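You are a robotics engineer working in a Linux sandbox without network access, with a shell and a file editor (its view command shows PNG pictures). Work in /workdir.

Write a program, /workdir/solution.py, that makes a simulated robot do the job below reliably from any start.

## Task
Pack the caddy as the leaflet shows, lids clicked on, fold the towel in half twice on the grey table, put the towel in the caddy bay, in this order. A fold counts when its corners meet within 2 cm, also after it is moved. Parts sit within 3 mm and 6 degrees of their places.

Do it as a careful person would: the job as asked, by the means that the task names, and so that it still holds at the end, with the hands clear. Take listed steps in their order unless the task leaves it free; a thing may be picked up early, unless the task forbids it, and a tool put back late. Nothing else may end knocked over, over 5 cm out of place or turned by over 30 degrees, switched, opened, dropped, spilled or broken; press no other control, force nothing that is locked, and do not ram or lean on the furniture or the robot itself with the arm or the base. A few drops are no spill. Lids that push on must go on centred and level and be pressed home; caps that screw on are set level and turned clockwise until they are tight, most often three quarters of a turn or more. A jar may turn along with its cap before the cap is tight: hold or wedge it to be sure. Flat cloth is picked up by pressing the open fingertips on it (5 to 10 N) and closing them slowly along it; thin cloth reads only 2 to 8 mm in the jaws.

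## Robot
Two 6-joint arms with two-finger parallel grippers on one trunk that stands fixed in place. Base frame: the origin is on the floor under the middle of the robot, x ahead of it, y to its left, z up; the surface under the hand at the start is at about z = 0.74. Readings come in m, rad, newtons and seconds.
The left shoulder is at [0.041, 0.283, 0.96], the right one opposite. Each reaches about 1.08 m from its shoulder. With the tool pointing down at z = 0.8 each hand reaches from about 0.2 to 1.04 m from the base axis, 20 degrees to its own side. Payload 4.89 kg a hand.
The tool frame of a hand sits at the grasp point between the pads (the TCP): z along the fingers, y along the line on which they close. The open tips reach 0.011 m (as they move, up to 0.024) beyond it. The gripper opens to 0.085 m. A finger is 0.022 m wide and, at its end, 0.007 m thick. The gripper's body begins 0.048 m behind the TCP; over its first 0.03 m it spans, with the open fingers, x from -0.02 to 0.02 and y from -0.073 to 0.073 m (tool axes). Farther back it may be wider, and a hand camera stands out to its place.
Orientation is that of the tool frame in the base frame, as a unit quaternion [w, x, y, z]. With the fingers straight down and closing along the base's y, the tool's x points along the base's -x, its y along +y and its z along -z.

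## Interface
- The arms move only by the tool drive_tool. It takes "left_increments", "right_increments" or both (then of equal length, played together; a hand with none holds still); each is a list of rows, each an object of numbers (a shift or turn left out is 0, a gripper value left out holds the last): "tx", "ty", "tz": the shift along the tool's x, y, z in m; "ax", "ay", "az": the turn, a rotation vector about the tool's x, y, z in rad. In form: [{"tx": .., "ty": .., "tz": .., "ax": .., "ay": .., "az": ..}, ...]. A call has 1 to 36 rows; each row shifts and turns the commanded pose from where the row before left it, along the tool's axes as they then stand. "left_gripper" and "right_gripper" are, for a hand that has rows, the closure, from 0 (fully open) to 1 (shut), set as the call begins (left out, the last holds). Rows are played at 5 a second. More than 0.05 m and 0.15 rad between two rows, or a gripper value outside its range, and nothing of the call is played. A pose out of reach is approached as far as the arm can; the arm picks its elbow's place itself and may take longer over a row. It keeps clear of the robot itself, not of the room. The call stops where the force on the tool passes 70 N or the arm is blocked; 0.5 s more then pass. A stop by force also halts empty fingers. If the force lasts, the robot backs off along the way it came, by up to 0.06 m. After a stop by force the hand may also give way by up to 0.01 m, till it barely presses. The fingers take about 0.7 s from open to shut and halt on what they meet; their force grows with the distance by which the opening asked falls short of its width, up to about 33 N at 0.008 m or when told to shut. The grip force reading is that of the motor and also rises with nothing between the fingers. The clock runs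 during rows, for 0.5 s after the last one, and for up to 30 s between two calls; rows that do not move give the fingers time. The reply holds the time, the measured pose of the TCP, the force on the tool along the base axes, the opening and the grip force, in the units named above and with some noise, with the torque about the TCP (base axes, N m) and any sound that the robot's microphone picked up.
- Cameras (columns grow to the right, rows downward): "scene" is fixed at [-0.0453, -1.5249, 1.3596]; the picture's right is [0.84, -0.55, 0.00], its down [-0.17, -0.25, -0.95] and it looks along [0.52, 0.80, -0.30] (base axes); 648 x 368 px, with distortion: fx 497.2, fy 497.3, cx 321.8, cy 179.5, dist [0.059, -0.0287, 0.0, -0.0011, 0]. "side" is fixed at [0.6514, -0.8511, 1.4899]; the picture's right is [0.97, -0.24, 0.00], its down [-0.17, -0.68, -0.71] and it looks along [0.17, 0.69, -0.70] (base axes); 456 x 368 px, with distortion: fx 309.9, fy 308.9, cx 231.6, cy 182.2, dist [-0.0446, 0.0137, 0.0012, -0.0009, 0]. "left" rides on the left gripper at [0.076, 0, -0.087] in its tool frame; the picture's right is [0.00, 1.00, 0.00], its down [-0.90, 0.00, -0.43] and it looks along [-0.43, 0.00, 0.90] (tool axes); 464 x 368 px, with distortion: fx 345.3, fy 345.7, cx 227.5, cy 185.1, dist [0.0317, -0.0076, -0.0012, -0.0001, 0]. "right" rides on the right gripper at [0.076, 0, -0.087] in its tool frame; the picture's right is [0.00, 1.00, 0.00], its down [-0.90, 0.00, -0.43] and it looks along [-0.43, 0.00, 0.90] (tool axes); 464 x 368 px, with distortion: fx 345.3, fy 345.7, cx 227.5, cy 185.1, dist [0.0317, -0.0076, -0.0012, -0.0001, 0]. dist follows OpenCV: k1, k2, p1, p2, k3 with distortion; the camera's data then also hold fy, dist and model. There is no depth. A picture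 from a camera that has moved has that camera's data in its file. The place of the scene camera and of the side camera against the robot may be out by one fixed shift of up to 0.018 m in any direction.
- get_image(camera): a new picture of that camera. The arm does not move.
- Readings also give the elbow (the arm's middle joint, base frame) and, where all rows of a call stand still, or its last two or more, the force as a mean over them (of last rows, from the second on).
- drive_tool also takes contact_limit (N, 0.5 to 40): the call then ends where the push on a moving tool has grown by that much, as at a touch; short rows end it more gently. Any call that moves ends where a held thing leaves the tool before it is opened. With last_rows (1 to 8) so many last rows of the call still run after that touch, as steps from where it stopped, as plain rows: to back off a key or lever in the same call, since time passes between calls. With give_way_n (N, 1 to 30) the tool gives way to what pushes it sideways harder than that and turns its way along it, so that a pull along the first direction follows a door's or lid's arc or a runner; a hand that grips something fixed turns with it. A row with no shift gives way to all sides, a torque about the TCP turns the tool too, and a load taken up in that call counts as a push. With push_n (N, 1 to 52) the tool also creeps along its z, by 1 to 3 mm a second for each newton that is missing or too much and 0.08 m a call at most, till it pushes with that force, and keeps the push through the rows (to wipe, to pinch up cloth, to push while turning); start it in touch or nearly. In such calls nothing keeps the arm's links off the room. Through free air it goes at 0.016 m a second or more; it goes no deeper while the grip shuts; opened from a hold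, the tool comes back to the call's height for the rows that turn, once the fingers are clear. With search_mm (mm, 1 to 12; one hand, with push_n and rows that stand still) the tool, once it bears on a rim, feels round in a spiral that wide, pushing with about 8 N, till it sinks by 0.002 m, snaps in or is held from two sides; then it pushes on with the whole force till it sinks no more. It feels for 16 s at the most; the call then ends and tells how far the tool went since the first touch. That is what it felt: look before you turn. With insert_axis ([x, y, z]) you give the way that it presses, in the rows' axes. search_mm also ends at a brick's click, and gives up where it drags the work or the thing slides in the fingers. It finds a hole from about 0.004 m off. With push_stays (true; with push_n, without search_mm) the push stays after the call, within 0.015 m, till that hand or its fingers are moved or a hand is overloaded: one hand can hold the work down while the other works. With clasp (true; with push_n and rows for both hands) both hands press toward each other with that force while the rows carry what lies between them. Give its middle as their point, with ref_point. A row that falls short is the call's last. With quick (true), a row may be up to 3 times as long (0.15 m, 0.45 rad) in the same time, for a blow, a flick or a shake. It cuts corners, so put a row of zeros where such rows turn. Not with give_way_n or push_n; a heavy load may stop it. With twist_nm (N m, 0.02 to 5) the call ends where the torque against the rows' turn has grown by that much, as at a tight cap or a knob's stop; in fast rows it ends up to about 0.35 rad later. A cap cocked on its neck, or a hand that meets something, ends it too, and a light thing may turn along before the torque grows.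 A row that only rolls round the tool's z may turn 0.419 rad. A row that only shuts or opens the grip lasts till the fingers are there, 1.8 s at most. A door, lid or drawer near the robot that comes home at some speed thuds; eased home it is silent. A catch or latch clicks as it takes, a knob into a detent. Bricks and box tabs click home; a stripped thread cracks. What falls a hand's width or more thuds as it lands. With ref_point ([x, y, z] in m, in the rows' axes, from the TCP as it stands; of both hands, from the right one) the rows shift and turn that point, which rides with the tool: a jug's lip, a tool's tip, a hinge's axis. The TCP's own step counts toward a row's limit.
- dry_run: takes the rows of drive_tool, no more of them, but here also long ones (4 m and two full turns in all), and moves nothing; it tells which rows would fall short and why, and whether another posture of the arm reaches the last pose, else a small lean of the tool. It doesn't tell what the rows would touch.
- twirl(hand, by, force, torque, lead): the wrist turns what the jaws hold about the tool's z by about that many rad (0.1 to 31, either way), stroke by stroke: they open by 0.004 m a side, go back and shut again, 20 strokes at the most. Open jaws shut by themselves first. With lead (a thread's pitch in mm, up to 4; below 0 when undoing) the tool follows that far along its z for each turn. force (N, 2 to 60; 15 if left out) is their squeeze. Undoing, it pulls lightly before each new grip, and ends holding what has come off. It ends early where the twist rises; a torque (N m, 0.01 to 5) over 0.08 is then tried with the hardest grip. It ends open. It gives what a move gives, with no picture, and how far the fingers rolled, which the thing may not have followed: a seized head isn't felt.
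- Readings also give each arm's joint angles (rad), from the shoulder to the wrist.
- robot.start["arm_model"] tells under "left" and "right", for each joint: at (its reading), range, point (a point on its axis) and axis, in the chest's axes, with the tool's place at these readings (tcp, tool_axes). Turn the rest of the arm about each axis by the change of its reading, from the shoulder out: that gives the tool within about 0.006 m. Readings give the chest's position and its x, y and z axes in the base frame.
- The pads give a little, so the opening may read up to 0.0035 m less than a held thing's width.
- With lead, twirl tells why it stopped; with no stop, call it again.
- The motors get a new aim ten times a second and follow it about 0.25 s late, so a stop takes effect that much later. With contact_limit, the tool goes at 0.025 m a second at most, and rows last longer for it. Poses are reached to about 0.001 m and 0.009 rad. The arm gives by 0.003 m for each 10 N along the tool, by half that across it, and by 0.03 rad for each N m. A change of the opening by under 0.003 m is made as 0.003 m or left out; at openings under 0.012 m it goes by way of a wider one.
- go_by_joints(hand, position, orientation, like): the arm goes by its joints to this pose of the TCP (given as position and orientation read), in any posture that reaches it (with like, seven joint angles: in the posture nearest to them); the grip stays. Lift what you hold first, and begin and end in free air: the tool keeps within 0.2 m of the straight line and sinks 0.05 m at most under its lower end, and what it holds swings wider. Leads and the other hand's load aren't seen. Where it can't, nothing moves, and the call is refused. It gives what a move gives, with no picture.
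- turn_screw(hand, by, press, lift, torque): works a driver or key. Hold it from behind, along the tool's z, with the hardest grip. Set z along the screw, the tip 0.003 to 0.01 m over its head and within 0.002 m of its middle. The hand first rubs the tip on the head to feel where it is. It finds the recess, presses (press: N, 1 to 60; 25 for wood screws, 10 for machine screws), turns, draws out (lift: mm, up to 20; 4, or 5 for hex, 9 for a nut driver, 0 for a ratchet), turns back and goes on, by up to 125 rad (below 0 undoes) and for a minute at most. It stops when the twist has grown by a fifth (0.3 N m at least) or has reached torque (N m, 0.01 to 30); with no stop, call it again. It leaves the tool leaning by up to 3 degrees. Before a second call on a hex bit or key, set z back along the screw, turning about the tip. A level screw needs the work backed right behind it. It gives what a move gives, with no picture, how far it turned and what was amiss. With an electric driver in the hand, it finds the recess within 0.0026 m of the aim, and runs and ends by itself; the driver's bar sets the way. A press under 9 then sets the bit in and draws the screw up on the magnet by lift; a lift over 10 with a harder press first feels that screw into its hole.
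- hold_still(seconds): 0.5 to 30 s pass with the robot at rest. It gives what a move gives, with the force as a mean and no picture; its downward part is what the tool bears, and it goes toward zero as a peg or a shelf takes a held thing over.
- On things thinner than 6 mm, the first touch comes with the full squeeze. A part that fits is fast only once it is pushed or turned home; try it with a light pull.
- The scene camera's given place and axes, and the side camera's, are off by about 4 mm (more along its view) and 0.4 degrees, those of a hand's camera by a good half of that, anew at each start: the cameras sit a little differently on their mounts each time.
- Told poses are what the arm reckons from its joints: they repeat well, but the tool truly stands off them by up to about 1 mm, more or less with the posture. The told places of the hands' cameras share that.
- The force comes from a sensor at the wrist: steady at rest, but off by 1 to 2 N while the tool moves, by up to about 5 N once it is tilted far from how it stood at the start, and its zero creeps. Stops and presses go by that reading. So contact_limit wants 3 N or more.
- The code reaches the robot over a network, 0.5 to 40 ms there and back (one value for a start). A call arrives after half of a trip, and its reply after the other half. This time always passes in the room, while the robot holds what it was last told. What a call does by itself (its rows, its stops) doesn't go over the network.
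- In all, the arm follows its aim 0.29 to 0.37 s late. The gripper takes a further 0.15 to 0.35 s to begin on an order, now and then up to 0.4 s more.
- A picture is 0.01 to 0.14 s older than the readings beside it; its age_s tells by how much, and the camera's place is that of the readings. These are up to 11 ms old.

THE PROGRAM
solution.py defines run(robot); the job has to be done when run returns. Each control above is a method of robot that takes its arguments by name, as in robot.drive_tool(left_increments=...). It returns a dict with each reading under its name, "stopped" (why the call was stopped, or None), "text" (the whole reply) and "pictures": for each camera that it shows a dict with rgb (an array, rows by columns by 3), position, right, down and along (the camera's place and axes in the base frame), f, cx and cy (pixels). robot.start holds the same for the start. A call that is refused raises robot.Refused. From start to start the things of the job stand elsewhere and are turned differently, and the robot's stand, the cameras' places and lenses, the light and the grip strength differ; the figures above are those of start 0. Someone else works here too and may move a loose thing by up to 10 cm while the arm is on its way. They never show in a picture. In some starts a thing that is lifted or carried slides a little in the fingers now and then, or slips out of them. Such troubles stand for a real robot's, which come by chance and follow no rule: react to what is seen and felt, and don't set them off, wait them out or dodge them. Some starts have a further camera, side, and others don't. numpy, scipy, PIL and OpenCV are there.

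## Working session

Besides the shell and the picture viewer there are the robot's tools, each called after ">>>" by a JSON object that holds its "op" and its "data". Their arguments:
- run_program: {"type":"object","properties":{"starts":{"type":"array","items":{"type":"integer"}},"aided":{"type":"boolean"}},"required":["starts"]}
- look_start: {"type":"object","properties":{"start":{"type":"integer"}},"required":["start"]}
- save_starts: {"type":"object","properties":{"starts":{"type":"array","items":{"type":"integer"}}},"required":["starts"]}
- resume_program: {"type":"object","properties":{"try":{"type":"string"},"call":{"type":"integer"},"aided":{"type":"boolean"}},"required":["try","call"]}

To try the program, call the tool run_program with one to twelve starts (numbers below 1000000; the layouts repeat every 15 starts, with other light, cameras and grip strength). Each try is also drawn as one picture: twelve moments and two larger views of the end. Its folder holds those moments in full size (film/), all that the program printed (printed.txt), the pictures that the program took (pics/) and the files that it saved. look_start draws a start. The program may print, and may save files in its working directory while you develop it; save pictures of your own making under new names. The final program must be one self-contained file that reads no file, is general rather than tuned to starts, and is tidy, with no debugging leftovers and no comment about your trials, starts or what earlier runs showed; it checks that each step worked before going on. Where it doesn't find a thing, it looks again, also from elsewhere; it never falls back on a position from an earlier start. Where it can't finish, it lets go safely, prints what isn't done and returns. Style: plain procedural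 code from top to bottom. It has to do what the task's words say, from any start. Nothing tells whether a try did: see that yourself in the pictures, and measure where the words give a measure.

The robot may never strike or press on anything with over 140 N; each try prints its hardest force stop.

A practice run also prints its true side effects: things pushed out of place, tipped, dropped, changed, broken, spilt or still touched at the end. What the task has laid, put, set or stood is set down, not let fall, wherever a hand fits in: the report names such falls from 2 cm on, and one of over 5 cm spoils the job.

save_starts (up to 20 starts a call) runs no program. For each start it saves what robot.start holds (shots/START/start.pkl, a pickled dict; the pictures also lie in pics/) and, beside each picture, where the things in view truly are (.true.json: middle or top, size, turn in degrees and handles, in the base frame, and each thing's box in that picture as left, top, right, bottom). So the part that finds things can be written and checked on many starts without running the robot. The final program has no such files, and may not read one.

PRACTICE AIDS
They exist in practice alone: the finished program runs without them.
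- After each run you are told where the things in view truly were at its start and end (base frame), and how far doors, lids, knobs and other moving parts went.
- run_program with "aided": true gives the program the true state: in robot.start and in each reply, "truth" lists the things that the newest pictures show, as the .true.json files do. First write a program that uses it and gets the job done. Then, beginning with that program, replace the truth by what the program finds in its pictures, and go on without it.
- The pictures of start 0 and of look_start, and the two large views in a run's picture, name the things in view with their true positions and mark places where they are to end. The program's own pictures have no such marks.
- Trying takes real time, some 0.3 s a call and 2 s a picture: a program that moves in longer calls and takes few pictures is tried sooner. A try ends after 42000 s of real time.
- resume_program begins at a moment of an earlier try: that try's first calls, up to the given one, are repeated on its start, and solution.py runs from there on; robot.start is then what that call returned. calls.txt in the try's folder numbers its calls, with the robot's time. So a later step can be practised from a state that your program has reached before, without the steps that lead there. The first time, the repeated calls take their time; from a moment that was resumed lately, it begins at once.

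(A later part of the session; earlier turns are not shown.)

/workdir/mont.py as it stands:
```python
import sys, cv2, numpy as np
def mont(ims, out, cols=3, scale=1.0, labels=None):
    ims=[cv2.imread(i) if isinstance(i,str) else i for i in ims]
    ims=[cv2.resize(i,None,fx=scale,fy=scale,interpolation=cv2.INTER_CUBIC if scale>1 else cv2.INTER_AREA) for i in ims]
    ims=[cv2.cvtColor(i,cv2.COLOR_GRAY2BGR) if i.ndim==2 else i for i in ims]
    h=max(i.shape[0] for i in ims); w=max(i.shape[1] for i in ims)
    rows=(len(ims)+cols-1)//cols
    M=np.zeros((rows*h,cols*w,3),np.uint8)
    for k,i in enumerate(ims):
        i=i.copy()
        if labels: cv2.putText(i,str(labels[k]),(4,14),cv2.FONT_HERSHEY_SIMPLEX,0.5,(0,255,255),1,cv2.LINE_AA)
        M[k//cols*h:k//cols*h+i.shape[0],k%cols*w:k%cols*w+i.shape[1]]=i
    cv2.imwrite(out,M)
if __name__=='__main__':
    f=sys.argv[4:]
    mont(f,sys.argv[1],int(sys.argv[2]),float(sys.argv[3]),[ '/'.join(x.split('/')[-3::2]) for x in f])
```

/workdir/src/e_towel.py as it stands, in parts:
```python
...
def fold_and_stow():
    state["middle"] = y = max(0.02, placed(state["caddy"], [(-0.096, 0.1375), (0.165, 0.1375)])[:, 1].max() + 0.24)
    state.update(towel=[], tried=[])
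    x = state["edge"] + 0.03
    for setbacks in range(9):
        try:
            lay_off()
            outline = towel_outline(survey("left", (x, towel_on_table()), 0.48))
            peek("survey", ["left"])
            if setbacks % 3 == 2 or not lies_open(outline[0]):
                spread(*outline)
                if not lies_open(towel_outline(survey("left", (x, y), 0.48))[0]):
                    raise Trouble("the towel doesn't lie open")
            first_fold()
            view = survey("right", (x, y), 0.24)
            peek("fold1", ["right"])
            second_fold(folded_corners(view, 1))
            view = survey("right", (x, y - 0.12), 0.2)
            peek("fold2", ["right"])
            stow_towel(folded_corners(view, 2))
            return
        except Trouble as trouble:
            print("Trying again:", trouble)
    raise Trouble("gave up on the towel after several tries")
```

>>> {"op": "run_program", "data": {"starts": [121,123,124,128,16,18,19,8,31,33,34,4], "aided": true}}

```text
start 121: the program ran to its end; ended at 470 s after 278 calls; force stops 0; side effects: tc towel is still touched; picture: runs/038_start121/film.png
truly, at the start (base frame, m): training caddy middle [0.761, -0.446, 0.77], turned -94.0 degrees; caddy divider middle [0.965, -0.374, 0.782], turned -90.0 degrees; caddy divider middle [0.965, -0.41, 0.782], turned -90.0 degrees; caddy divider middle [0.965, -0.446, 0.782], turned -90.0 degrees; black stopwatch middle [0.991, -0.564, 0.75], turned 61.0 degrees; sports bottle middle [1.068, 0.045, 0.81], turned -91.0 degrees; sports bottle middle [1.016, -0.297, 0.81], turned 11.0 degrees; sports bottle middle [0.755, 0.022, 0.81], turned 39.0 degrees; sports bottle middle [0.969, -0.03, 0.81],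 turned -19.0 degrees; bottle lid middle [0.688, -0.177, 0.757], turned 40.0 degrees; bottle lid middle [0.868, -0.135, 0.757], turned -15.0 degrees; bottle lid middle [0.775, -0.079, 0.757], turned 149.0 degrees; bottle lid middle [0.83, -0.22, 0.757], turned -128.0 degrees; towel middle [0.798, 0.245, 0.756], its own corners [[0.873, 0.335, 0.746], [0.881, 0.179, 0.743], [0.746, 0.131, 0.762], [0.642, 0.351, 0.743]], 42% lying open; grey table top [0.945, -0.175, 0.74], turned -90.0 degrees; caddy bay top [0.73, -0.416, 0.744], turned -94.0 degrees
truly, at the end (base frame, m): training caddy middle [0.761, -0.446, 0.77], turned -94.0 degrees; caddy divider middle [0.965, -0.374, 0.782], turned -90.0 degrees; caddy divider middle [0.965, -0.41, 0.782], turned -90.0 degrees; caddy divider middle [0.965, -0.446, 0.782], turned -90.0 degrees; black stopwatch middle [0.991, -0.564, 0.75], turned 61.0 degrees; sports bottle middle [1.068, 0.045, 0.81], turned -91.0 degrees; sports bottle middle [1.016, -0.297, 0.81], turned 11.0 degrees; sports bottle middle [1.071, 0.152, 0.767], turned -5.0 degrees; sports bottle middle [1.005, -0.026, 0.81], turned -7.0 degrees; bottle lid middle [0.688, -0.177, 0.757], turned 40.0 degrees; bottle lid middle [0.869, -0.138, 0.757], turned -15.0 degrees; bottle lid middle [0.954, -0.031, 0.757], turned 122.0 degrees; bottle lid middle [0.83, -0.22, 0.757], turned -128.0 degrees; towel middle [0.803, 0.317, 0.764], its own corners [[0.755, 0.183, 0.743], [0.938, 0.33, 0.743], [0.814, 0.355, 0.828], [0.748, 0.203, 0.746]], 25% lying open; grey table top [0.945, -0.175, 0.74], turned -90.0 degrees; caddy bay top [0.73, -0.416, 0.744], turned -94.0 degrees

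start 123: the program ran to its end; ended at 330 s after 207 calls; force stops 0; side effects: none; picture: runs/038_start123/film.png
truly, at the start (base frame, m): training caddy middle [0.77, -0.474, 0.77], turned -87.0 degrees; caddy divider middle [0.965, -0.374, 0.782], turned -90.0 degrees; caddy divider middle [0.965, -0.41, 0.782], turned -90.0 degrees; caddy divider middle [0.965, -0.446, 0.782], turned -90.0 degrees; black stopwatch middle [0.973, -0.537, 0.75], turned 8.0 degrees; sports bottle middle [0.858, -0.23, 0.81], turned 112.0 degrees; sports bottle middle [1.034, 0.133, 0.81], turned 106.0 degrees; sports bottle middle [0.951, -0.067, 0.81], turned -102.0 degrees; sports bottle middle [0.956, -0.201, 0.81], turned -54.0 degrees; bottle lid middle [0.831, -0.035, 0.757], turned -54.0 degrees; bottle lid middle [0.725, -0.146, 0.757], turned -106.0 degrees; bottle lid middle [0.737, -0.227, 0.757], turned -169.0 degrees; bottle lid middle [0.691, -0.051, 0.757], turned -165.0 degrees; towel middle [0.816, 0.233, 0.756], its own corners [[0.888, 0.33, 0.744], [0.895, 0.172, 0.743], [0.808, 0.181, 0.785], [0.65, 0.316, 0.743]], 40% lying open; grey table top [0.945, -0.175, 0.74], turned -90.0 degrees; caddy bay top [0.735, -0.448, 0.744], turned -87.0 degrees
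truly, at the end (base frame, m): training caddy middle [0.77, -0.474, 0.77], turned -87.0 degrees; caddy divider middle [0.965, -0.374, 0.782], turned -90.0 degrees; caddy divider middle [0.965, -0.41, 0.782], turned -90.0 degrees; caddy divider middle [0.965, -0.446, 0.782], turned -90.0 degrees; black stopwatch middle [0.973, -0.537, 0.75], turned 8.0 degrees; sports bottle middle [0.858, -0.23, 0.81], turned 112.0 degrees; sports bottle middle [1.035, 0.132, 0.81], turned 106.0 degrees; sports bottle middle [1.026, -0.067, 0.81], turned -77.0 degrees; sports bottle middle [0.956, -0.201, 0.81], turned -54.0 degrees; bottle lid middle [0.962, -0.03, 0.757], turned -80.0 degrees; bottle lid middle [0.748, -0.241, 0.757], turned -151.0 degrees; bottle lid middle [0.734, -0.287, 0.757], turned -177.0 degrees; bottle lid middle [0.797, -0.016, 0.757], turned -156.0 degrees; towel middle [0.743, -0.445, 0.756], its own corners [[0.789, -0.548, 0.766], [0.799, -0.554, 0.747], [0.801, -0.55, 0.753], [0.795, -0.555, 0.762]], 26% lying open; grey table top [0.945, -0.175, 0.74], turned -90.0 degrees; caddy bay top [0.735, -0.448, 0.744], turned -87.0 degrees

start 124: the program ran to its end; ended at 320 s after 201 calls; force stops 0; side effects: none; picture: runs/038_start124/film.png
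truly, at the start (base frame, m): training caddy middle [0.77, -0.477, 0.77], turned -90.0 degrees; caddy divider middle [0.965, -0.424, 0.782], turned -90.0 degrees; caddy divider middle [0.965, -0.46, 0.782], turned -90.0 degrees; caddy divider middle [0.965, -0.496, 0.782], turned -90.0 degrees; black stopwatch middle [0.9, -0.753, 0.75], turned -17.0 degrees; sports bottle middle [0.914, -0.262, 0.81], turned -102.0 degrees; sports bottle middle [0.927, 0.035, 0.81], turned -37.0 degrees; sports bottle middle [1.006, -0.258, 0.81], turned 91.0 degrees; sports bottle middle [0.946, -0.065, 0.81], turned 97.0 degrees; bottle lid middle [0.69, -0.228, 0.757], turned 74.0 degrees; bottle lid middle [0.664, -0.039, 0.757], turned -147.0 degrees; bottle lid middle [0.849, -0.073, 0.757], turned -64.0 degrees; bottle lid middle [0.798, -0.201, 0.757], turned 117.0 degrees; towel middle [0.789, 0.163, 0.756], its own corners [[0.856, 0.258, 0.744], [0.876, 0.099, 0.743], [0.751, 0.114, 0.81], [0.619, 0.255, 0.743]], 42% lying open; grey table top [0.945, -0.225, 0.74], turned -90.0 degrees; caddy bay top [0.736, -0.449, 0.744], turned -90.0 degrees
truly, at the end (base frame, m): training caddy middle [0.77, -0.477, 0.77], turned -90.0 degrees; caddy divider middle [0.965, -0.424, 0.782], turned -90.0 degrees; caddy divider middle [0.965, -0.46, 0.782], turned -90.0 degrees; caddy divider middle [0.965, -0.496, 0.782], turned -90.0 degrees; black stopwatch middle [0.9, -0.753, 0.75], turned -17.0 degrees; sports bottle middle [0.914, -0.262, 0.81], turned -102.0 degrees; sports bottle middle [0.975, 0.031, 0.81], turned -38.0 degrees; sports bottle middle [1.006, -0.258, 0.81], turned 91.0 degrees; sports bottle middle [1.016, -0.055, 0.81], turned 101.0 degrees; bottle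 lid middle [0.689, -0.231, 0.757], turned 71.0 degrees; bottle lid middle [0.816, -0.053, 0.757], turned -147.0 degrees; bottle lid middle [0.965, -0.041, 0.757], turned -53.0 degrees; bottle lid middle [0.798, -0.203, 0.757], turned 119.0 degrees; towel middle [0.745, -0.451, 0.757], its own corners [[0.792, -0.556, 0.769], [0.796, -0.555, 0.749], [0.79, -0.56, 0.751], [0.797, -0.561, 0.767]], 26% lying open; grey table top [0.945, -0.225, 0.74], turned -90.0 degrees; caddy bay top [0.736, -0.449, 0.744], turned -90.0 degrees

start 128: the program ran to its end; ended at 471 s after 294 calls; force stops 0; side effects: none; picture: runs/038_start128/film.png
truly, at the start (base frame, m): training caddy middle [0.758, -0.419, 0.77], turned -94.0 degrees; caddy divider middle [0.965, -0.374, 0.782], turned -90.0 degrees; caddy divider middle [0.965, -0.41, 0.782], turned -90.0 degrees; caddy divider middle [0.965, -0.446, 0.782], turned -90.0 degrees; black stopwatch middle [0.969, -0.577, 0.75], turned -159.0 degrees; sports bottle middle [1.054, -0.116, 0.81], turned 69.0 degrees; sports bottle middle [0.78, -0.167, 0.81], turned 89.0 degrees; sports bottle middle [0.988, -0.225, 0.81], turned -112.0 degrees; sports bottle middle [0.814, 0.048, 0.81], turned -127.0 degrees; bottle lid middle [1.032, -0.007, 0.757], turned 54.0 degrees; bottle lid middle [0.912, -0.074, 0.757], turned 152.0 degrees; bottle lid middle [0.712, -0.088, 0.757], turned -63.0 degrees; bottle lid middle [0.657, -0.198, 0.757], turned 26.0 degrees; towel middle [0.79, 0.216, 0.757], its own corners [[0.853, 0.314, 0.743], [0.873, 0.16, 0.742], [0.771, 0.123, 0.783], [0.618, 0.298, 0.743]], 41% lying open; grey table top [0.945, -0.175, 0.74], turned -90.0 degrees; caddy bay top [0.726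, -0.389, 0.744], turned -94.0 degrees
truly, at the end (base frame, m): training caddy middle [0.758, -0.419, 0.77], turned -94.0 degrees; caddy divider middle [0.965, -0.374, 0.782], turned -90.0 degrees; caddy divider middle [0.965, -0.41, 0.782], turned -90.0 degrees; caddy divider middle [0.965, -0.446, 0.782], turned -90.0 degrees; black stopwatch middle [0.969, -0.577, 0.75], turned -159.0 degrees; sports bottle middle [1.054, -0.116, 0.81], turned 69.0 degrees; sports bottle middle [0.78, -0.167, 0.81], turned 88.0 degrees; sports bottle middle [0.988, -0.225, 0.81], turned -112.0 degrees; sports bottle middle [0.953, 0.029, 0.81], turned -115.0 degrees; bottle lid middle [1.032, -0.007, 0.757], turned 54.0 degrees; bottle lid middle [0.977, -0.064, 0.757], turned 170.0 degrees; bottle lid middle [0.865, 0.198, 0.757], turned -125.0 degrees; bottle lid middle [0.657, -0.198, 0.757], turned 26.0 degrees; towel middle [0.77, 0.0, 0.744], its own corners [[0.967, -0.108, 0.777], [0.964, 0.14, 0.75], [0.576, 0.115, 0.709], [0.585, -0.153, 0.751]], 92% lying open; grey table top [0.945, -0.175, 0.74], turned -90.0 degrees; caddy bay top [0.726, -0.389, 0.744], turned -94.0 degrees

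start 16: the program ran to its end; ended at 320 s after 206 calls; force stops 0; side effects: none; picture: runs/038_start16/film.png
truly, at the start (base frame, m): training caddy middle [0.761, -0.446, 0.77], turned -94.0 degrees; caddy divider middle [0.965, -0.374, 0.782], turned -90.0 degrees; caddy divider middle [0.965, -0.41, 0.782], turned -90.0 degrees; caddy divider middle [0.965, -0.446, 0.782], turned -90.0 degrees; black stopwatch middle [0.991, -0.564, 0.75], turned 61.0 degrees; sports bottle middle [1.068, 0.045, 0.81], turned -91.0 degrees; sports bottle middle [1.016, -0.297, 0.81], turned 11.0 degrees; sports bottle middle [0.755, 0.022, 0.81], turned 39.0 degrees; sports bottle middle [0.969, -0.03, 0.81], turned -19.0 degrees; bottle lid middle [0.688, -0.177, 0.757], turned 40.0 degrees; bottle lid middle [0.868, -0.135, 0.757], turned -15.0 degrees; bottle lid middle [0.775, -0.079, 0.757], turned 149.0 degrees; bottle lid middle [0.83, -0.22, 0.757], turned -128.0 degrees; towel middle [0.798, 0.245, 0.756], its own corners [[0.873, 0.335, 0.746], [0.881, 0.179, 0.743], [0.746, 0.131, 0.762], [0.642, 0.351, 0.743]], 42% lying open; grey table top [0.945, -0.175, 0.74], turned -90.0 degrees; caddy bay top [0.73, -0.416, 0.744], turned -94.0 degrees
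truly, at the end (base frame, m): training caddy middle [0.761, -0.446, 0.77], turned -94.0 degrees; caddy divider middle [0.965, -0.374, 0.782], turned -90.0 degrees; caddy divider middle [0.965, -0.41, 0.782], turned -90.0 degrees; caddy divider middle [0.965, -0.446, 0.782], turned -90.0 degrees; black stopwatch middle [0.991, -0.564, 0.75], turned 61.0 degrees; sports bottle middle [1.068, 0.045, 0.81], turned -91.0 degrees; sports bottle middle [1.016, -0.297, 0.81], turned 11.0 degrees; sports bottle middle [1.056, 0.152, 0.767], turned -8.0 degrees; sports bottle middle [0.999, -0.033, 0.81], turned -8.0 degrees; bottle lid middle [0.688, -0.177, 0.757], turned 40.0 degrees; bottle lid middle [0.872, -0.142, 0.757], turned -16.0 degrees; bottle lid middle [0.953, -0.01, 0.757], turned 146.0 degrees; bottle lid middle [0.83, -0.22, 0.757], turned -128.0 degrees; towel middle [0.739, -0.416, 0.757], its own corners [[0.778, -0.526, 0.768], [0.784, -0.526, 0.747], [0.778, -0.527, 0.752], [0.782, -0.526, 0.763]], 26% lying open; grey table top [0.945, -0.175, 0.74], turned -90.0 degrees; caddy bay top [0.73, -0.416, 0.744], turned -94.0 degrees

start 18: the program ran to its end; ended at 470 s after 298 calls; force stops 0; side effects: tc towel is still touched; picture: runs/038_start18/film.png
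truly, at the start (base frame, m): training caddy middle [0.77, -0.474, 0.77], turned -87.0 degrees; caddy divider middle [0.965, -0.374, 0.782], turned -90.0 degrees; caddy divider middle [0.965, -0.41, 0.782], turned -90.0 degrees; caddy divider middle [0.965, -0.446, 0.782], turned -90.0 degrees; black stopwatch middle [0.973, -0.536, 0.75], turned 9.0 degrees; sports bottle middle [0.858, -0.229, 0.81], turned 112.0 degrees; sports bottle middle [1.034, 0.133, 0.81], turned 106.0 degrees; sports bottle middle [0.951, -0.066, 0.81], turned -102.0 degrees; sports bottle middle [0.956, -0.201, 0.81], turned -54.0 degrees; bottle lid middle [0.831, -0.035, 0.757], turned -54.0 degrees; bottle lid middle [0.725, -0.146, 0.757], turned -106.0 degrees; bottle lid middle [0.737, -0.227, 0.757], turned -169.0 degrees; bottle lid middle [0.691, -0.051, 0.757], turned -165.0 degrees; towel middle [0.816, 0.234, 0.756], its own corners [[0.887, 0.331, 0.744], [0.895, 0.172, 0.743], [0.808, 0.181, 0.785], [0.65, 0.316, 0.743]], 40% lying open; grey table top [0.945, -0.175, 0.74], turned -90.0 degrees; caddy bay top [0.735, -0.448, 0.744], turned -87.0 degrees
truly, at the end (base frame, m): training caddy middle [0.77, -0.474, 0.77], turned -87.0 degrees; caddy divider middle [0.965, -0.374, 0.782], turned -90.0 degrees; caddy divider middle [0.965, -0.41, 0.782], turned -90.0 degrees; caddy divider middle [0.965, -0.446, 0.782], turned -90.0 degrees; black stopwatch middle [0.973, -0.536, 0.75], turned 9.0 degrees; sports bottle middle [0.858, -0.229, 0.81], turned 112.0 degrees; sports bottle middle [1.035, 0.133, 0.81], turned 106.0 degrees; sports bottle middle [1.026, -0.065, 0.81], turned -71.0 degrees; sports bottle middle [0.956, -0.201, 0.81], turned -54.0 degrees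; bottle lid middle [0.964, -0.029, 0.757], turned -84.0 degrees; bottle lid middle [0.73, -0.151, 0.757], turned -117.0 degrees; bottle lid middle [0.737, -0.227, 0.757], turned -169.0 degrees; bottle lid middle [0.841, 0.034, 0.757], turned 173.0 degrees; towel middle [0.78, 0.196, 0.753], its own corners [[0.735, 0.177, 0.743], [0.759, -0.042, 0.754], [0.705, 0.302, 0.745], [0.826, 0.401, 0.782]], 62% lying open; grey table top [0.945, -0.175, 0.74], turned -90.0 degrees; caddy bay top [0.735, -0.448, 0.744], turned -87.0 degrees

start 19: the program ran to its end; ended at 472 s after 295 calls; force stops 0; side effects: tc towel is still touched; picture: runs/038_start19/film.png
truly, at the start (base frame, m): training caddy middle [0.77, -0.477, 0.77], turned -90.0 degrees; caddy divider middle [0.965, -0.424, 0.782], turned -90.0 degrees; caddy divider middle [0.965, -0.46, 0.782], turned -90.0 degrees; caddy divider middle [0.965, -0.496, 0.782], turned -90.0 degrees; black stopwatch middle [0.901, -0.753, 0.75], turned -17.0 degrees; sports bottle middle [0.914, -0.261, 0.81], turned -102.0 degrees; sports bottle middle [0.927, 0.035, 0.81], turned -37.0 degrees; sports bottle middle [1.006, -0.257, 0.81], turned 91.0 degrees; sports bottle middle [0.946, -0.064, 0.81], turned 97.0 degrees; bottle lid middle [0.69, -0.228, 0.757], turned 74.0 degrees; bottle lid middle [0.664, -0.039, 0.757], turned -147.0 degrees; bottle lid middle [0.849, -0.073, 0.757], turned -64.0 degrees; bottle lid middle [0.798, -0.2, 0.757], turned 117.0 degrees; towel middle [0.789, 0.164, 0.756], its own corners [[0.856, 0.259, 0.744], [0.876, 0.1, 0.743], [0.751, 0.115, 0.81], [0.619, 0.256, 0.743]], 42% lying open; caddy bay top [0.736, -0.449, 0.744], turned -90.0 degrees
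truly, at the end (base frame, m): training caddy middle [0.77, -0.477, 0.77], turned -90.0 degrees; caddy divider middle [0.965, -0.424, 0.782], turned -90.0 degrees; caddy divider middle [0.965, -0.46, 0.782], turned -90.0 degrees; caddy divider middle [0.965, -0.496, 0.782], turned -90.0 degrees; black stopwatch middle [0.901, -0.753, 0.75], turned -17.0 degrees; sports bottle middle [0.914, -0.261, 0.81], turned -102.0 degrees; sports bottle middle [0.99, 0.035, 0.81], turned -39.0 degrees; sports bottle middle [1.006, -0.257, 0.81], turned 91.0 degrees; sports bottle middle [1.013, -0.053, 0.81], turned 111.0 degrees; bottle lid middle [0.69, -0.228, 0.757], turned 74.0 degrees; bottle lid middle [0.952, -0.01, 0.757], turned -162.0 degrees; bottle lid middle [0.938, 0.035, 0.757], turned -52.0 degrees; bottle lid middle [0.798, -0.2, 0.757], turned 117.0 degrees; towel middle [0.769, 0.022, 0.745], its own corners [[0.95, -0.116, 0.778], [0.948, 0.154, 0.781], [0.57, 0.158, 0.727], [0.58, -0.113, 0.717]], 90% lying open; caddy bay top [0.736, -0.449, 0.744], turned -90.0 degrees; caddy leaflet middle [1.174, -0.447, 0.873], turned -92.0 degrees

start 8: the program ran to its end; ended at 326 s after 209 calls; force stops 0; side effects: none; picture: runs/038_start8/film.png
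truly, at the start (base frame, m): training caddy middle [0.758, -0.419, 0.77], turned -94.0 degrees; caddy divider middle [0.965, -0.374, 0.782], turned -90.0 degrees; caddy divider middle [0.965, -0.41, 0.782], turned -90.0 degrees; caddy divider middle [0.965, -0.446, 0.782], turned -90.0 degrees; black stopwatch middle [0.969, -0.577, 0.75], turned -159.0 degrees; sports bottle middle [1.054, -0.116, 0.81], turned 69.0 degrees; sports bottle middle [0.78, -0.167, 0.81], turned 89.0 degrees; sports bottle middle [0.988, -0.225, 0.81], turned -112.0 degrees; sports bottle middle [0.814, 0.048, 0.81], turned -127.0 degrees; bottle lid middle [1.032, -0.007, 0.757], turned 54.0 degrees; bottle lid middle [0.912, -0.074, 0.757], turned 152.0 degrees; bottle lid middle [0.712, -0.088, 0.757], turned -63.0 degrees; bottle lid middle [0.657, -0.198, 0.757], turned 26.0 degrees; towel middle [0.79, 0.216, 0.757], its own corners [[0.853, 0.314, 0.743], [0.873, 0.16, 0.742], [0.771, 0.123, 0.783], [0.618, 0.298, 0.743]], 41% lying open; grey table top [0.945, -0.175, 0.74], turned -90.0 degrees; caddy bay top [0.726, -0.389, 0.744], turned -94.0 degrees
truly, at the end (base frame, m): training caddy middle [0.758, -0.419, 0.77], turned -94.0 degrees; caddy divider middle [0.965, -0.374, 0.782], turned -90.0 degrees; caddy divider middle [0.965, -0.41, 0.782], turned -90.0 degrees; caddy divider middle [0.965, -0.446, 0.782], turned -90.0 degrees; black stopwatch middle [0.969, -0.577, 0.75], turned -159.0 degrees; sports bottle middle [1.054, -0.116, 0.81], turned 69.0 degrees; sports bottle middle [0.88, -0.223, 0.767], turned -87.0 degrees; sports bottle middle [0.988, -0.225, 0.81], turned -112.0 degrees; sports bottle middle [0.972, 0.041, 0.81], turned -126.0 degrees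; bottle lid middle [1.032, -0.007, 0.757], turned 54.0 degrees; bottle lid middle [0.973, -0.053, 0.757], turned 163.0 degrees; bottle lid middle [0.727, -0.227, 0.757], turned -81.0 degrees; bottle lid middle [0.657, -0.198, 0.757], turned 26.0 degrees; towel middle [0.739, -0.388, 0.756], its own corners [[0.772, -0.495, 0.767], [0.783, -0.503, 0.747], [0.783, -0.5, 0.753], [0.778, -0.503, 0.764]], 26% lying open; grey table top [0.945, -0.175, 0.74], turned -90.0 degrees; caddy bay top [0.726, -0.389, 0.744], turned -94.0 degrees

start 31: the program ran to its end; ended at 296 s after 190 calls; force stops 0; side effects: none; picture: runs/038_start31/film.png
truly, at the start (base frame, m): training caddy middle [0.761, -0.446, 0.77], turned -94.0 degrees; caddy divider middle [0.965, -0.374, 0.782], turned -90.0 degrees; caddy divider middle [0.965, -0.41, 0.782], turned -90.0 degrees; caddy divider middle [0.965, -0.446, 0.782], turned -90.0 degrees; black stopwatch middle [0.991, -0.564, 0.75], turned 61.0 degrees; sports bottle middle [1.068, 0.045, 0.81], turned -91.0 degrees; sports bottle middle [1.016, -0.297, 0.81], turned 11.0 degrees; sports bottle middle [0.755, 0.022, 0.81], turned 39.0 degrees; sports bottle middle [0.969, -0.03, 0.81], turned -19.0 degrees; bottle lid middle [0.688, -0.177, 0.757], turned 40.0 degrees; bottle lid middle [0.868, -0.135, 0.757], turned -15.0 degrees; bottle lid middle [0.775, -0.079, 0.757], turned 149.0 degrees; bottle lid middle [0.83, -0.22, 0.757], turned -128.0 degrees; towel middle [0.798, 0.245, 0.756], its own corners [[0.873, 0.335, 0.746], [0.881, 0.179, 0.743], [0.746, 0.131, 0.762], [0.642, 0.351, 0.743]], 42% lying open; grey table top [0.945, -0.175, 0.74], turned -90.0 degrees; caddy bay top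 [0.73, -0.416, 0.744], turned -94.0 degrees
truly, at the end (base frame, m): training caddy middle [0.761, -0.446, 0.77], turned -94.0 degrees; caddy divider middle [0.965, -0.374, 0.782], turned -90.0 degrees; caddy divider middle [0.965, -0.41, 0.782], turned -90.0 degrees; caddy divider middle [0.965, -0.446, 0.782], turned -90.0 degrees; black stopwatch middle [0.991, -0.564, 0.75], turned 61.0 degrees; sports bottle middle [1.068, 0.045, 0.81], turned -91.0 degrees; sports bottle middle [1.016, -0.297, 0.81], turned 11.0 degrees; sports bottle middle [0.984, 0.175, 0.767], turned 25.0 degrees; sports bottle middle [0.981, -0.028, 0.81], turned -13.0 degrees; bottle lid middle [0.688, -0.177, 0.757], turned 40.0 degrees; bottle lid middle [0.868, -0.135, 0.757], turned -15.0 degrees; bottle lid middle [0.82, -0.028, 0.757], turned -48.0 degrees; bottle lid middle [0.83, -0.22, 0.757], turned -128.0 degrees; towel middle [0.741, -0.413, 0.758], its own corners [[0.782, -0.521, 0.747], [0.78, -0.525, 0.763], [0.781, -0.528, 0.757], [0.777, -0.519, 0.753]], 26% lying open; grey table top [0.945, -0.175, 0.74], turned -90.0 degrees; caddy bay top [0.73, -0.416, 0.744], turned -94.0 degrees

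start 33: the program ran to its end; ended at 327 s after 214 calls; force stops 0; side effects: none; picture: runs/038_start33/film.png
truly, at the start (base frame, m): training caddy middle [0.77, -0.474, 0.77], turned -87.0 degrees; caddy divider middle [0.965, -0.374, 0.782], turned -90.0 degrees; caddy divider middle [0.965, -0.41, 0.782], turned -90.0 degrees; caddy divider middle [0.965, -0.446, 0.782], turned -90.0 degrees; black stopwatch middle [0.973, -0.536, 0.75], turned 9.0 degrees; sports bottle middle [0.858, -0.229, 0.81], turned 112.0 degrees; sports bottle middle [1.034, 0.133, 0.81], turned 106.0 degrees; sports bottle middle [0.951, -0.066, 0.81], turned -102.0 degrees; sports bottle middle [0.956, -0.201, 0.81], turned -54.0 degrees; bottle lid middle [0.831, -0.035, 0.757], turned -54.0 degrees; bottle lid middle [0.725, -0.146, 0.757], turned -106.0 degrees; bottle lid middle [0.737, -0.227, 0.757], turned -169.0 degrees; bottle lid middle [0.691, -0.051, 0.757], turned -165.0 degrees; towel middle [0.816, 0.234, 0.756], its own corners [[0.887, 0.331, 0.744], [0.895, 0.172, 0.743], [0.808, 0.181, 0.785], [0.65, 0.316, 0.743]], 40% lying open; grey table top [0.945, -0.175, 0.74], turned -90.0 degrees; caddy bay top [0.735, -0.448, 0.744], turned -87.0 degrees
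truly, at the end (base frame, m): training caddy middle [0.77, -0.474, 0.77], turned -87.0 degrees; caddy divider middle [0.965, -0.374, 0.782], turned -90.0 degrees; caddy divider middle [0.965, -0.41, 0.782], turned -90.0 degrees; caddy divider middle [0.965, -0.446, 0.782], turned -90.0 degrees; black stopwatch middle [0.973, -0.536, 0.75], turned 9.0 degrees; sports bottle middle [0.858, -0.229, 0.81], turned 112.0 degrees; sports bottle middle [1.035, 0.133, 0.81], turned 105.0 degrees; sports bottle middle [1.02, -0.058, 0.81], turned -82.0 degrees; sports bottle middle [0.956, -0.201, 0.81], turned -54.0 degrees; bottle lid middle [0.961, -0.027, 0.757], turned -58.0 degrees; bottle lid middle [0.727, -0.201, 0.757], turned -96.0 degrees; bottle lid middle [0.745, -0.286, 0.757], turned -176.0 degrees; bottle lid middle [0.802, 0.063, 0.757], turned 154.0 degrees; towel middle [0.742, -0.448, 0.756], its own corners [[0.789, -0.547, 0.769], [0.803, -0.551, 0.747], [0.804, -0.552, 0.752], [0.794, -0.556, 0.765]], 26% lying open; grey table top [0.945, -0.175, 0.74], turned -90.0 degrees; caddy bay top [0.735, -0.448, 0.744], turned -87.0 degrees

start 34: the program ran to its end; ended at 305 s after 192 calls; force stops 0; side effects: none; picture: runs/038_start34/film.png
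truly, at the start (base frame, m): training caddy middle [0.77, -0.477, 0.77], turned -90.0 degrees; caddy divider middle [0.965, -0.424, 0.782], turned -90.0 degrees; caddy divider middle [0.965, -0.46, 0.782], turned -90.0 degrees; caddy divider middle [0.965, -0.496, 0.782], turned -90.0 degrees; black stopwatch middle [0.901, -0.753, 0.75], turned -17.0 degrees; sports bottle middle [0.914, -0.261, 0.81], turned -102.0 degrees; sports bottle middle [0.927, 0.035, 0.81], turned -37.0 degrees; sports bottle middle [1.006, -0.257, 0.81], turned 91.0 degrees; sports bottle middle [0.946, -0.064, 0.81], turned 97.0 degrees; bottle lid middle [0.69, -0.228, 0.757], turned 74.0 degrees; bottle lid middle [0.664, -0.039, 0.757], turned -147.0 degrees; bottle lid middle [0.849, -0.073, 0.757], turned -64.0 degrees; bottle lid middle [0.798, -0.2, 0.757], turned 117.0 degrees; towel middle [0.789, 0.164, 0.756], its own corners [[0.856, 0.259, 0.744], [0.876, 0.1, 0.743], [0.751, 0.115, 0.81], [0.619, 0.256, 0.743]], 42% lying open; caddy bay top [0.736, -0.449, 0.744], turned -90.0 degrees
truly, at the end (base frame, m): training caddy middle [0.77, -0.477, 0.77], turned -90.0 degrees; caddy divider middle [0.965, -0.424, 0.782], turned -90.0 degrees; caddy divider middle [0.965, -0.46, 0.782], turned -90.0 degrees; caddy divider middle [0.965, -0.496, 0.782], turned -90.0 degrees; black stopwatch middle [0.901, -0.753, 0.75], turned -17.0 degrees; sports bottle middle [0.914, -0.261, 0.81], turned -102.0 degrees; sports bottle middle [0.979, 0.033, 0.81], turned -31.0 degrees; sports bottle middle [1.006, -0.257, 0.81], turned 91.0 degrees; sports bottle middle [1.015, -0.052, 0.81], turned 123.0 degrees; bottle lid middle [0.681, -0.242, 0.757], turned 54.0 degrees; bottle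 lid middle [0.833, -0.045, 0.757], turned -118.0 degrees; bottle lid middle [0.964, -0.043, 0.757], turned -51.0 degrees; bottle lid middle [0.798, -0.201, 0.757], turned 118.0 degrees; towel middle [0.745, -0.446, 0.757], its own corners [[0.793, -0.549, 0.768], [0.797, -0.552, 0.751], [0.787, -0.556, 0.752], [0.788, -0.557, 0.765]], 25% lying open; grey table top [0.945, -0.225, 0.74], turned -90.0 degrees; caddy bay top [0.736, -0.449, 0.744], turned -90.0 degrees

start 4: the program ran to its end; ended at 345 s after 213 calls; force stops 0; side effects: none; picture: runs/038_start4/film.png
truly, at the start (base frame, m): training caddy middle [0.77, -0.477, 0.77], turned -90.0 degrees; caddy divider middle [0.965, -0.424, 0.782], turned -90.0 degrees; caddy divider middle [0.965, -0.46, 0.782], turned -90.0 degrees; caddy divider middle [0.965, -0.496, 0.782], turned -90.0 degrees; black stopwatch middle [0.9, -0.753, 0.75], turned -17.0 degrees; sports bottle middle [0.914, -0.262, 0.81], turned -102.0 degrees; sports bottle middle [0.927, 0.035, 0.81], turned -37.0 degrees; sports bottle middle [1.006, -0.258, 0.81], turned 91.0 degrees; sports bottle middle [0.946, -0.065, 0.81], turned 97.0 degrees; bottle lid middle [0.69, -0.228, 0.757], turned 74.0 degrees; bottle lid middle [0.664, -0.039, 0.757], turned -147.0 degrees; bottle lid middle [0.849, -0.073, 0.757], turned -64.0 degrees; bottle lid middle [0.798, -0.201, 0.757], turned 117.0 degrees; towel middle [0.789, 0.163, 0.756], its own corners [[0.856, 0.258, 0.744], [0.876, 0.099, 0.743], [0.751, 0.114, 0.81], [0.619, 0.255, 0.743]], 42% lying open; grey table top [0.945, -0.225, 0.74], turned -90.0 degrees; caddy bay top [0.736, -0.449, 0.744], turned -90.0 degrees
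truly, at the end (base frame, m): training caddy middle [0.77, -0.477, 0.77], turned -90.0 degrees; caddy divider middle [0.965, -0.424, 0.782], turned -90.0 degrees; caddy divider middle [0.965, -0.46, 0.782], turned -90.0 degrees; caddy divider middle [0.965, -0.496, 0.782], turned -90.0 degrees; black stopwatch middle [0.9, -0.753, 0.75], turned -17.0 degrees; sports bottle middle [0.914, -0.262, 0.81], turned -102.0 degrees; sports bottle middle [0.965, 0.036, 0.81], turned -41.0 degrees; sports bottle middle [1.006, -0.258, 0.81], turned 91.0 degrees; sports bottle middle [1.01, -0.047, 0.81], turned 116.0 degrees; bottle lid middle [0.686, -0.236, 0.757], turned 63.0 degrees; bottle lid middle [0.829, 0.021, 0.757], turned 180.0 degrees; bottle lid middle [0.891, -0.06, 0.757], turned -43.0 degrees; bottle lid middle [0.807, -0.261, 0.757], turned 136.0 degrees; towel middle [0.748, -0.448, 0.756], its own corners [[0.79, -0.554, 0.768], [0.796, -0.558, 0.747], [0.801, -0.553, 0.751], [0.795, -0.562, 0.765]], 27% lying open; grey table top [0.945, -0.225, 0.74], turned -90.0 degrees; caddy bay top [0.736, -0.449, 0.744], turned -90.0 degrees
```

```bash
cd /workdir; for d in runs/038_*; do echo "== $d $(grep -o 'variant.*' $d/log.txt)"; grep -E "beneath|Trying|PEEK (turned|hem|back|fold1|fold2|end)|STOPPED|close look" $d/log.txt | sed -E 's/^\[ *([0-9]+)\.[0-9] c[0-9]+\] /\1 /; s/ open.*top/ top/; s/tips.*//; s/PEEK //; s/(0\.[0-9]{3})[0-9]+/\1/g; s/Trying again: /!! /; s/, /,/g' | awk '/close look/&&!t{next} /turned/{t=1} /hem/&&!t{next} {print} /close look/{t=2}' | cut -c1-125 | grep -v "close look.*XX" | head -14; done
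```

```text
== runs/038_start121 variant 0
93 beneath [(0.247),(0.363)]
156 turned [[983,150,4],[976,-111,25],[586,-118,-22],[586,147,-23]] d [262,480,398,393,470,265] top 44 
158 close look [ 4.2729 -7.3333]
179 hem [[979,144,3],[976,-110,23],[586,-118,-21],[583,149,-18]] d [255,473,397,393,472,267] top 44 
199 hem [[984,142,3],[981,-106,18],[582,-117,-14],[581,151,-13]] d [248,479,403,400,476,268] top 45 
227 back [[581,156,3],[581,-119,-4],[595,-109,71],[599,144,68]] d [275,274,69,77,273,253] top 72 
238 fold1 [[582,157,0],[582,-119,-6],[580,-113,1],[582,148,5]] d [276,270,10,9,267,261] top 14 
260 close look [ 0.537 -2.4479]
294 fold2 [[581,-108,25],[579,-117,-5],[578,-112,1],[576,-101,23]] d [31,25,9,8,32,25] top 43 
329 end [[769,-515,25],[785,-523,7],[783,-525,12],[782,-521,29]] d [25,22,15,6,22,17] top 46 
329 !! the towel's corners don't meet
374 close look [ 3.0591 -1.2018]
407 close look [ 15.     -42.3333]
441 close look [35.5    -2.7778]
== runs/038_start123 variant 1
88 beneath [(0.240),(0.361)]
149 turned [[983,153,4],[974,-107,9],[582,-111,-18],[581,154,-19]] d [260,481,403,393,473,265] top 39 
152 close look [ 3.3882 -4.0556]
171 hem [[979,146,3],[973,-106,8],[581,-111,-18],[581,156,-15]] d [252,474,399,393,472,267] top 39 
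191 hem [[984,145,3],[974,-107,8],[580,-110,-18],[581,158,-11]] d [252,478,403,395,474,268] top 38 
203 hem [[984,145,3],[975,-107,8],[580,-110,-17],[580,158,-11]] d [252,478,404,396,476,268] top 38 
230 back [[583,162,4],[580,-110,4],[596,-110,67],[596,145,72]] d [272,280,71,65,264,255] top 72 
241 fold1 [[583,162,2],[581,-112,-2],[581,-110,4],[578,154,2]] d [274,272,9,6,266,264] top 32 
262 close look [ 0.499 -2.1038]
296 fold2 [[583,-109,20],[581,-114,-1],[581,-113,5],[575,-103,17]] d [22,16,10,6,22,17] top 37 
329 end [[789,-548,26],[799,-554,7],[801,-550,13],[795,-555,22]] d [22,18,10,7,16,12] top 38 
== runs/038_start124 variant 0
89 beneath [(0.237),(0.366)]
153 turned [[978,153,18],[970,-108,11],[581,-119,-16],[584,150,-23]] d [261,482,396,390,466,269] top 39 
155 close look [ 4.2577 -4.4762]
174 hem [[977,146,7],[969,-109,11],[581,-119,-16],[583,150,-22]] d [255,477,395,389,466,269] top 38 
194 hem [[983,143,7],[971,-109,11],[579,-116,-14],[582,153,-14]] d [252,480,402,393,470,269] top 39 
221 back [[582,156,-4],[582,-117,5],[593,-111,67],[596,149,72]] d [273,276,78,63,275,260] top 72 
232 fold1 [[583,156,-5],[582,-119,1],[578,-113,5],[579,153,1]] d [275,269,8,8,272,266] top 13 
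253 close look [ 0.499 -1.8603]
286 fold2 [[583,-119,21],[582,-119,0],[578,-114,4],[576,-112,18]] d [21,18,10,8,20,14] top 39 
319 end [[792,-556,29],[796,-555,9],[790,-560,11],[797,-561,27]] d [20,19,7,8,19,17] top 36 
== runs/038_start128 variant 0
91 beneath [(0.364)]
138 !! the towel isn't in the fingers
211 !! the towel isn't in the fingers
219 !! the left hand fell short of its goal
272 !! the towel isn't in the fingers
377 beneath [(0.202),(0.370)]
442 beneath [(0.259),(0.380)]
== runs/038_start16 variant 1
86 beneath [(0.246),(0.366)]
147 turned [[983,150,6],[977,-104,20],[585,-111,-21],[582,154,-20]] d [254,477,402,394,473,265] top 40 
149 close look [ 5.288  -5.4762]
158 !! the towel isn't in the fingers
174 hem [[983,150,6],[977,-104,20],[585,-111,-21],[582,154,-20]] d [254,477,402,394,473,265] top 40 
194 hem [[988,147,6],[982,-100,20],[582,-112,-13],[581,155,-12]] d [247,482,407,402,476,267] top 41 
221 back [[581,156,-6],[581,-120,-5],[595,-107,71],[596,145,73]] d [276,274,81,78,277,252] top 73 
231 fold1 [[582,157,-6],[582,-121,-7],[580,-114,0],[579,150,1]] d [278,271,10,10,271,264] top 13 
253 close look [ 0.314 -2.5389]
286 fold2 [[583,-118,20],[580,-119,-5],[578,-113,1],[577,-103,16]] d [25,20,17,9,27,18] top 41 
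320 end [[778,-526,28],[784,-526,7],[778,-527,12],[782,-526,23]] d [22,16,6,8,16,12] top 41 
== runs/038_start18 variant 1
88 beneath [(0.241),(0.366)]
150 turned [[984,154,4],[975,-107,7],[581,-111,-16],[583,154,-20]] d [261,483,402,395,472,265] top 38 
153 close look [ 1.4494 -3.4762]
173 hem [[975,147,4],[975,-107,6],[581,-111,-16],[583,154,-20]] d [254,471,393,395,472,265] top 38 
193 hem [[981,145,4],[976,-107,7],[580,-110,-16],[582,156,-15]] d [252,476,400,397,474,266] top 38 
213 hem [[983,144,4],[977,-107,6],[580,-110,-14],[582,157,-12]] d [251,477,402,398,475,267] top 38 
240 back [[583,161,0],[583,-110,9],[593,-111,65],[596,145,73]] d [271,280,76,57,263,256] top 73 
251 fold1 [[583,161,-1],[583,-112,3],[593,-109,8],[580,151,5]] d [273,270,12,12,263,260] top 43 
272 close look [ 0.119 -1.5656]
305 fold2 [[588,-106,25],[581,-107,3],[592,-107,9],[589,-95,17]] d [23,17,14,13,20,15] top 56 
305 !! a corner of the towel isn't square
317 close look [-2.5417 10.326]
349 close look [-2.3611 -2.5556]
381 close look [-10.666  -1.5238]
== runs/038_start19 variant 0
90 beneath [(0.236),(0.364)]
157 turned [[974,150,25],[969,-117,3],[582,-123,-14],[584,146,-22]] d [268,479,393,387,467,269] top 39 
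159 close look [ -1.0952 -11.0417]
179 hem [[978,144,12],[969,-116,3],[582,-123,-14],[581,146,-18]] d [260,478,398,387,469,269] top 39 
199 hem [[983,141,13],[973,-115,3],[581,-121,-13],[582,149,-12]] d [256,481,402,392,472,270] top 38 
226 back [[582,169,-4],[574,-106,1],[599,-114,64],[595,147,72]] d [275,292,80,68,264,261] top 72 
237 fold1 [[582,169,-5],[574,-107,2],[586,-112,7],[577,157,1]] d [276,281,14,14,264,269] top 44 
254 close look [ 0.038 -1.19  ]
289 fold2 [[588,-107,23],[572,-100,3],[585,-107,7],[577,-94,20]] d [27,16,17,15,19,20] top 43 
289 !! the towel isn't folded in half
301 close look [-3.2288  7.7331]
335 close look [-5.381   2.9048]
363 close look [2.9697 2.5758]
391 beneath [(0.244),(0.379)]
== runs/038_start31 variant 1
122 beneath [(0.243)]
149 !! the left hand fell short of its goal
202 back [[586,-117,-1],[579,157,6],[599,157,66],[599,-111,69]] d [274,282,71,63,276,268] top 69 
212 fold1 [[586,-117,-1],[579,158,3],[580,156,9],[579,-112,8]] d [275,273,12,6,270,268] top 13 
261 fold2 [[584,-117,-1],[584,-116,17],[578,-107,13],[578,-113,8]] d [18,18,12,12,11,8] top 40 
296 end [[782,-521,7],[780,-525,23],[781,-528,17],[777,-519,13]] d [17,12,8,7,12,11] top 43 
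== runs/038_start33 variant 0
88 beneath [(0.253),(0.374)]
150 turned [[974,156,5],[975,-109,18],[585,-113,-23],[583,154,-16]] d [265,474,392,392,473,267] top 39 
152 close look [-3.9299 -0.055]
171 hem [[969,151,7],[976,-109,17],[585,-113,-23],[583,154,-16]] d [260,467,387,393,474,267] top 39 
190 hem [[973,151,7],[982,-105,13],[581,-117,-14],[583,152,-16]] d [256,475,391,402,475,269] top 39 
218 back [[582,158,-2],[580,-117,0],[597,-110,70],[595,148,71]] d [275,278,75,72,275,258] top 71 
228 fold1 [[583,158,-3],[581,-117,-3],[579,-114,3],[577,152,-1]] d [275,272,9,7,269,266] top 30 
246 close look [ 0.012 -3.8284]
261 close look [  0.012 -10.634 ]
293 fold2 [[586,-109,20],[580,-119,-2],[578,-117,3],[573,-100,18]] d [25,20,16,6,28,23] top 48 
327 end [[789,-547,29],[803,-551,7],[804,-552,12],[794,-556,25]] d [26,23,11,5,21,17] top 43 
== runs/038_start34 variant 0
88 beneath [(0.231),(0.362)]
153 turned [[980,151,14],[969,-114,17],[582,-120,-14],[581,147,-21]] d [265,482,401,388,469,267] top 41 
156 close look [  4.7104 -11.0556]
175 hem [[981,145,7],[968,-112,13],[581,-118,-14],[579,149,-14]] d [257,479,403,388,469,267] top 40 
204 back [[582,156,-3],[584,-118,6],[591,-108,62],[595,148,73]] d [274,272,78,57,275,256] top 73 
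215 fold1 [[582,157,-3],[584,-119,3],[579,-112,4],[578,152,2]] d [276,269,8,9,271,264] top 27 
236 close look [-0.031 -2.9966]
269 fold2 [[587,-118,21],[583,-119,2],[578,-112,3],[579,-107,18]] d [19,21,14,9,20,16] top 39 
304 end [[793,-549,28],[797,-552,11],[787,-556,12],[788,-557,25]] d [18,18,10,11,17,13] top 42 
== runs/038_start4 variant 0
90 beneath [(0.249)]
166 turned [[971,147,22],[961,-104,3],[583,-123,-9],[584,144,-23]] d [252,474,390,379,452,267] top 42 
169 close look [ -1.7634 -14.4762]
190 hem [[973,137,11],[962,-103,3],[583,-123,-9],[584,144,-23]] d [240,469,391,380,452,267] top 42 
202 hem [[978,135,11],[962,-103,3],[583,-123,-9],[581,146,-19]] d [239,472,398,380,456,269] top 42 
231 back [[582,156,-5],[585,-117,7],[594,-109,62],[595,150,72]] d [273,274,78,56,275,259] top 72 
246 back [[584,165,0],[580,-109,3],[595,-112,63],[594,149,73]] d [274,284,75,62,268,261] top 73 
257 fold1 [[584,165,-1],[581,-110,-2],[581,-110,4],[576,154,1]] d [275,275,14,6,264,264] top 15 
274 close look [ 0.499 -1.1033]
310 fold2 [[580,-112,23],[579,-111,-1],[580,-113,5],[571,-107,17]] d [24,18,12,6,20,16] top 38 
345 end [[790,-554,28],[796,-558,7],[801,-553,11],[795,-562,25]] d [22,20,10,8,18,18] top 37 
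== runs/038_start8 variant 0
91 beneath [(0.245),(0.366)]
165 turned [[976,153,23],[976,-110,18],[580,-116,-17],[587,156,-20]] d [263,480,391,398,473,272] top 37 
167 close look [  1.0286 -10.761]
186 hem [[979,141,8],[976,-109,17],[580,-116,-17],[587,156,-20]] d [250,475,393,398,472,272] top 37 
206 hem [[983,141,9],[977,-109,15],[579,-113,-14],[587,158,-15]] d [250,478,397,399,474,271] top 37 
233 back [[582,158,-3],[581,-115,5],[595,-109,72],[596,146,73]] d [273,278,78,69,270,255] top 73 
243 fold1 [[584,158,-5],[582,-116,1],[583,-115,7],[579,153,0]] d [274,273,9,6,269,268] top 33 
260 close look [ 0.524 -2.3631]
293 fold2 [[584,-110,22],[579,-113,1],[581,-112,7],[577,-103,20]] d [22,15,10,6,22,16] top 46 
326 end [[772,-495,27],[783,-503,7],[783,-500,13],[778,-503,24]] d [24,18,10,7,18,12] top 38 
```

```bash
cd /workdir; cp src/e_towel.py e_towel_turnover.py; cp src_bak_033/e_towel.py src/e_towel.py; grep -E "PEEK|lower corners|hem corners|rectangle|Trying" runs/035_start33/log.txt | awk -F'[][ ]+' '$2>150 && $2<346' | sed -E 's/^\[ *([0-9]+)\.[0-9] (c[0-9]+)\] /\1 \2 /; s/ d \[.*top/ top/; s/PEEK //; s/(0\.[0-9]{3})[0-9]+/\1/g; s/array//g; s/, /,/g' | cut -c1-170 | head -30; python3 mont.py v/m2.png 4 0.8 $(ls runs/035_start33/*right_fold1.png runs/035_start33/*right_end.png runs/035_start8/*right_end.png runs/035_start16/*right_end.png runs/035_start18/*right_end.png runs/035_start31/*right_end.png runs/024_start114/*right_end.png runs/024_start117/*right_end.png)
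```

```text
166 c112 pinched [[869,-103,3],[820,-51,7],[860,311,18],[663,197,14]] top 44 tips [[854,312,20],[665,197,2]]
172 c115 hang2 [[499,-139,-107],[469,114,-112],[519,132,284],[514,-87,299]] top 299 tips [[515,125,285],[514,-86,287]]
177 c117 draped [[579,-142,-17],[561,125,-33],[950,134,11],[959,-89,26]] top 38 tips [[946,128,13],[961,-87,14]]
189 c123 hem corners {'left': ([0.552,0.133]),'right': ([ 0.556,-0.140])}
189 c124 hem [[579,-142,-17],[561,125,-33],[956,143,3],[980,-91,5]] top 39 tips []
208 c132 hem corners {'left': ([0.551,0.136 ]),'right': ([ 0.565,-0.14 ])}
208 c133 hem [[582,-140,-8],[561,129,-22],[967,139,3],[987,-85,5]] top 40 tips []
221 c138 hem corners {'left': ([0.574,0.149]),'right': ([ 0.571,-0.127])}
221 c139 hem [[578,-125,-6],[581,148,15],[971,141,3],[988,-87,5]] top 40 tips []
227 c141 under [[578,-125,-6],[581,148,15],[971,141,3],[988,-87,5]] top 40 tips []
233 c148 clasped [[587,-122,26],[613,131,21],[971,141,3],[988,-87,5]] top 40 tips [[605,115,23],[603,-94,23]]
240 c151 hang2 [[517,-111,296],[516,139,271],[523,155,-123],[536,-112,-121]] top 296 tips [[514,123,280],[516,-83,280]]
244 c153 draped [[955,-114,45],[966,141,22],[575,151,-15],[576,-121,-15]] top 51 tips [[963,125,33],[962,-85,32]]
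248 c156 lower corners [[0.571,0.155],[0.570,-0.124]]
248 c157 back [[597,-110,63],[617,139,49],[577,151,-18],[578,-122,-16]] top 67 tips [[610,123,55],[610,-83,55]]
251 c159 over [[584,-116,26],[610,132,27],[578,151,-19],[577,-122,-16]] top 45 tips [[600,117,28],[600,-89,28]]
252 c161 opened [[583,-115,17],[598,143,30],[578,151,-19],[577,-122,-16]] top 45 tips []
259 c165 fold1 [[583,-116,5],[593,145,23],[577,151,-19],[577,-122,-16]] top 46 tips []
259 c165 rectangle [0.215 0.270 0.213  0.277] ledges [0.001  0.009] angle -0.895
268 c168 under [[583,-116,5],[593,145,23],[577,151,-19],[577,-122,-16]] top 46 tips []
273 c174 clasped [[583,-116,4],[599,146,37],[573,144,33],[574,-121,-14]] top 46 tips [[606,118,23]]
288 c185 pinched [[585,-115,5],[600,142,41],[575,143,32],[574,-121,-11]] top 46 tips [[606,118,23],[766,104,5]]
297 c188 over [[586,-119,6],[588,-106,33],[569,-109,51],[575,-125,-9]] top 52 tips [[598,-79,34],[762,-88,21]]
301 c192 far let go [[586,-119,5],[587,-106,33],[566,-110,44],[575,-125,-10]] top 52 tips [[598,-79,33]]
302 c194 opened [[586,-119,5],[579,-105,19],[563,-109,28],[575,-125,-10]] top 41 tips []
309 c198 fold2 [[586,-119,6],[580,-110,10],[562,-107,8],[575,-125,-10]] top 41 tips []
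309 c198 rectangle [0.225  0.149 0.225 0.145] ledges [0.015 0.    ] angle 0.458
316 c200 under [[586,-119,6],[580,-110,10],[562,-107,8],[575,-125,-10]] top 41 tips []
325 c206 clasped [[591,-121,22],[581,-111,27],[561,-105,34],[575,-124,22]] top 41 tips [[591,-95,23]]
337 c209 in bay [[795,-517,31],[788,-523,46],[780,-537,62],[803,-529,47]] top 62 tips [[771,-518,38]]
```

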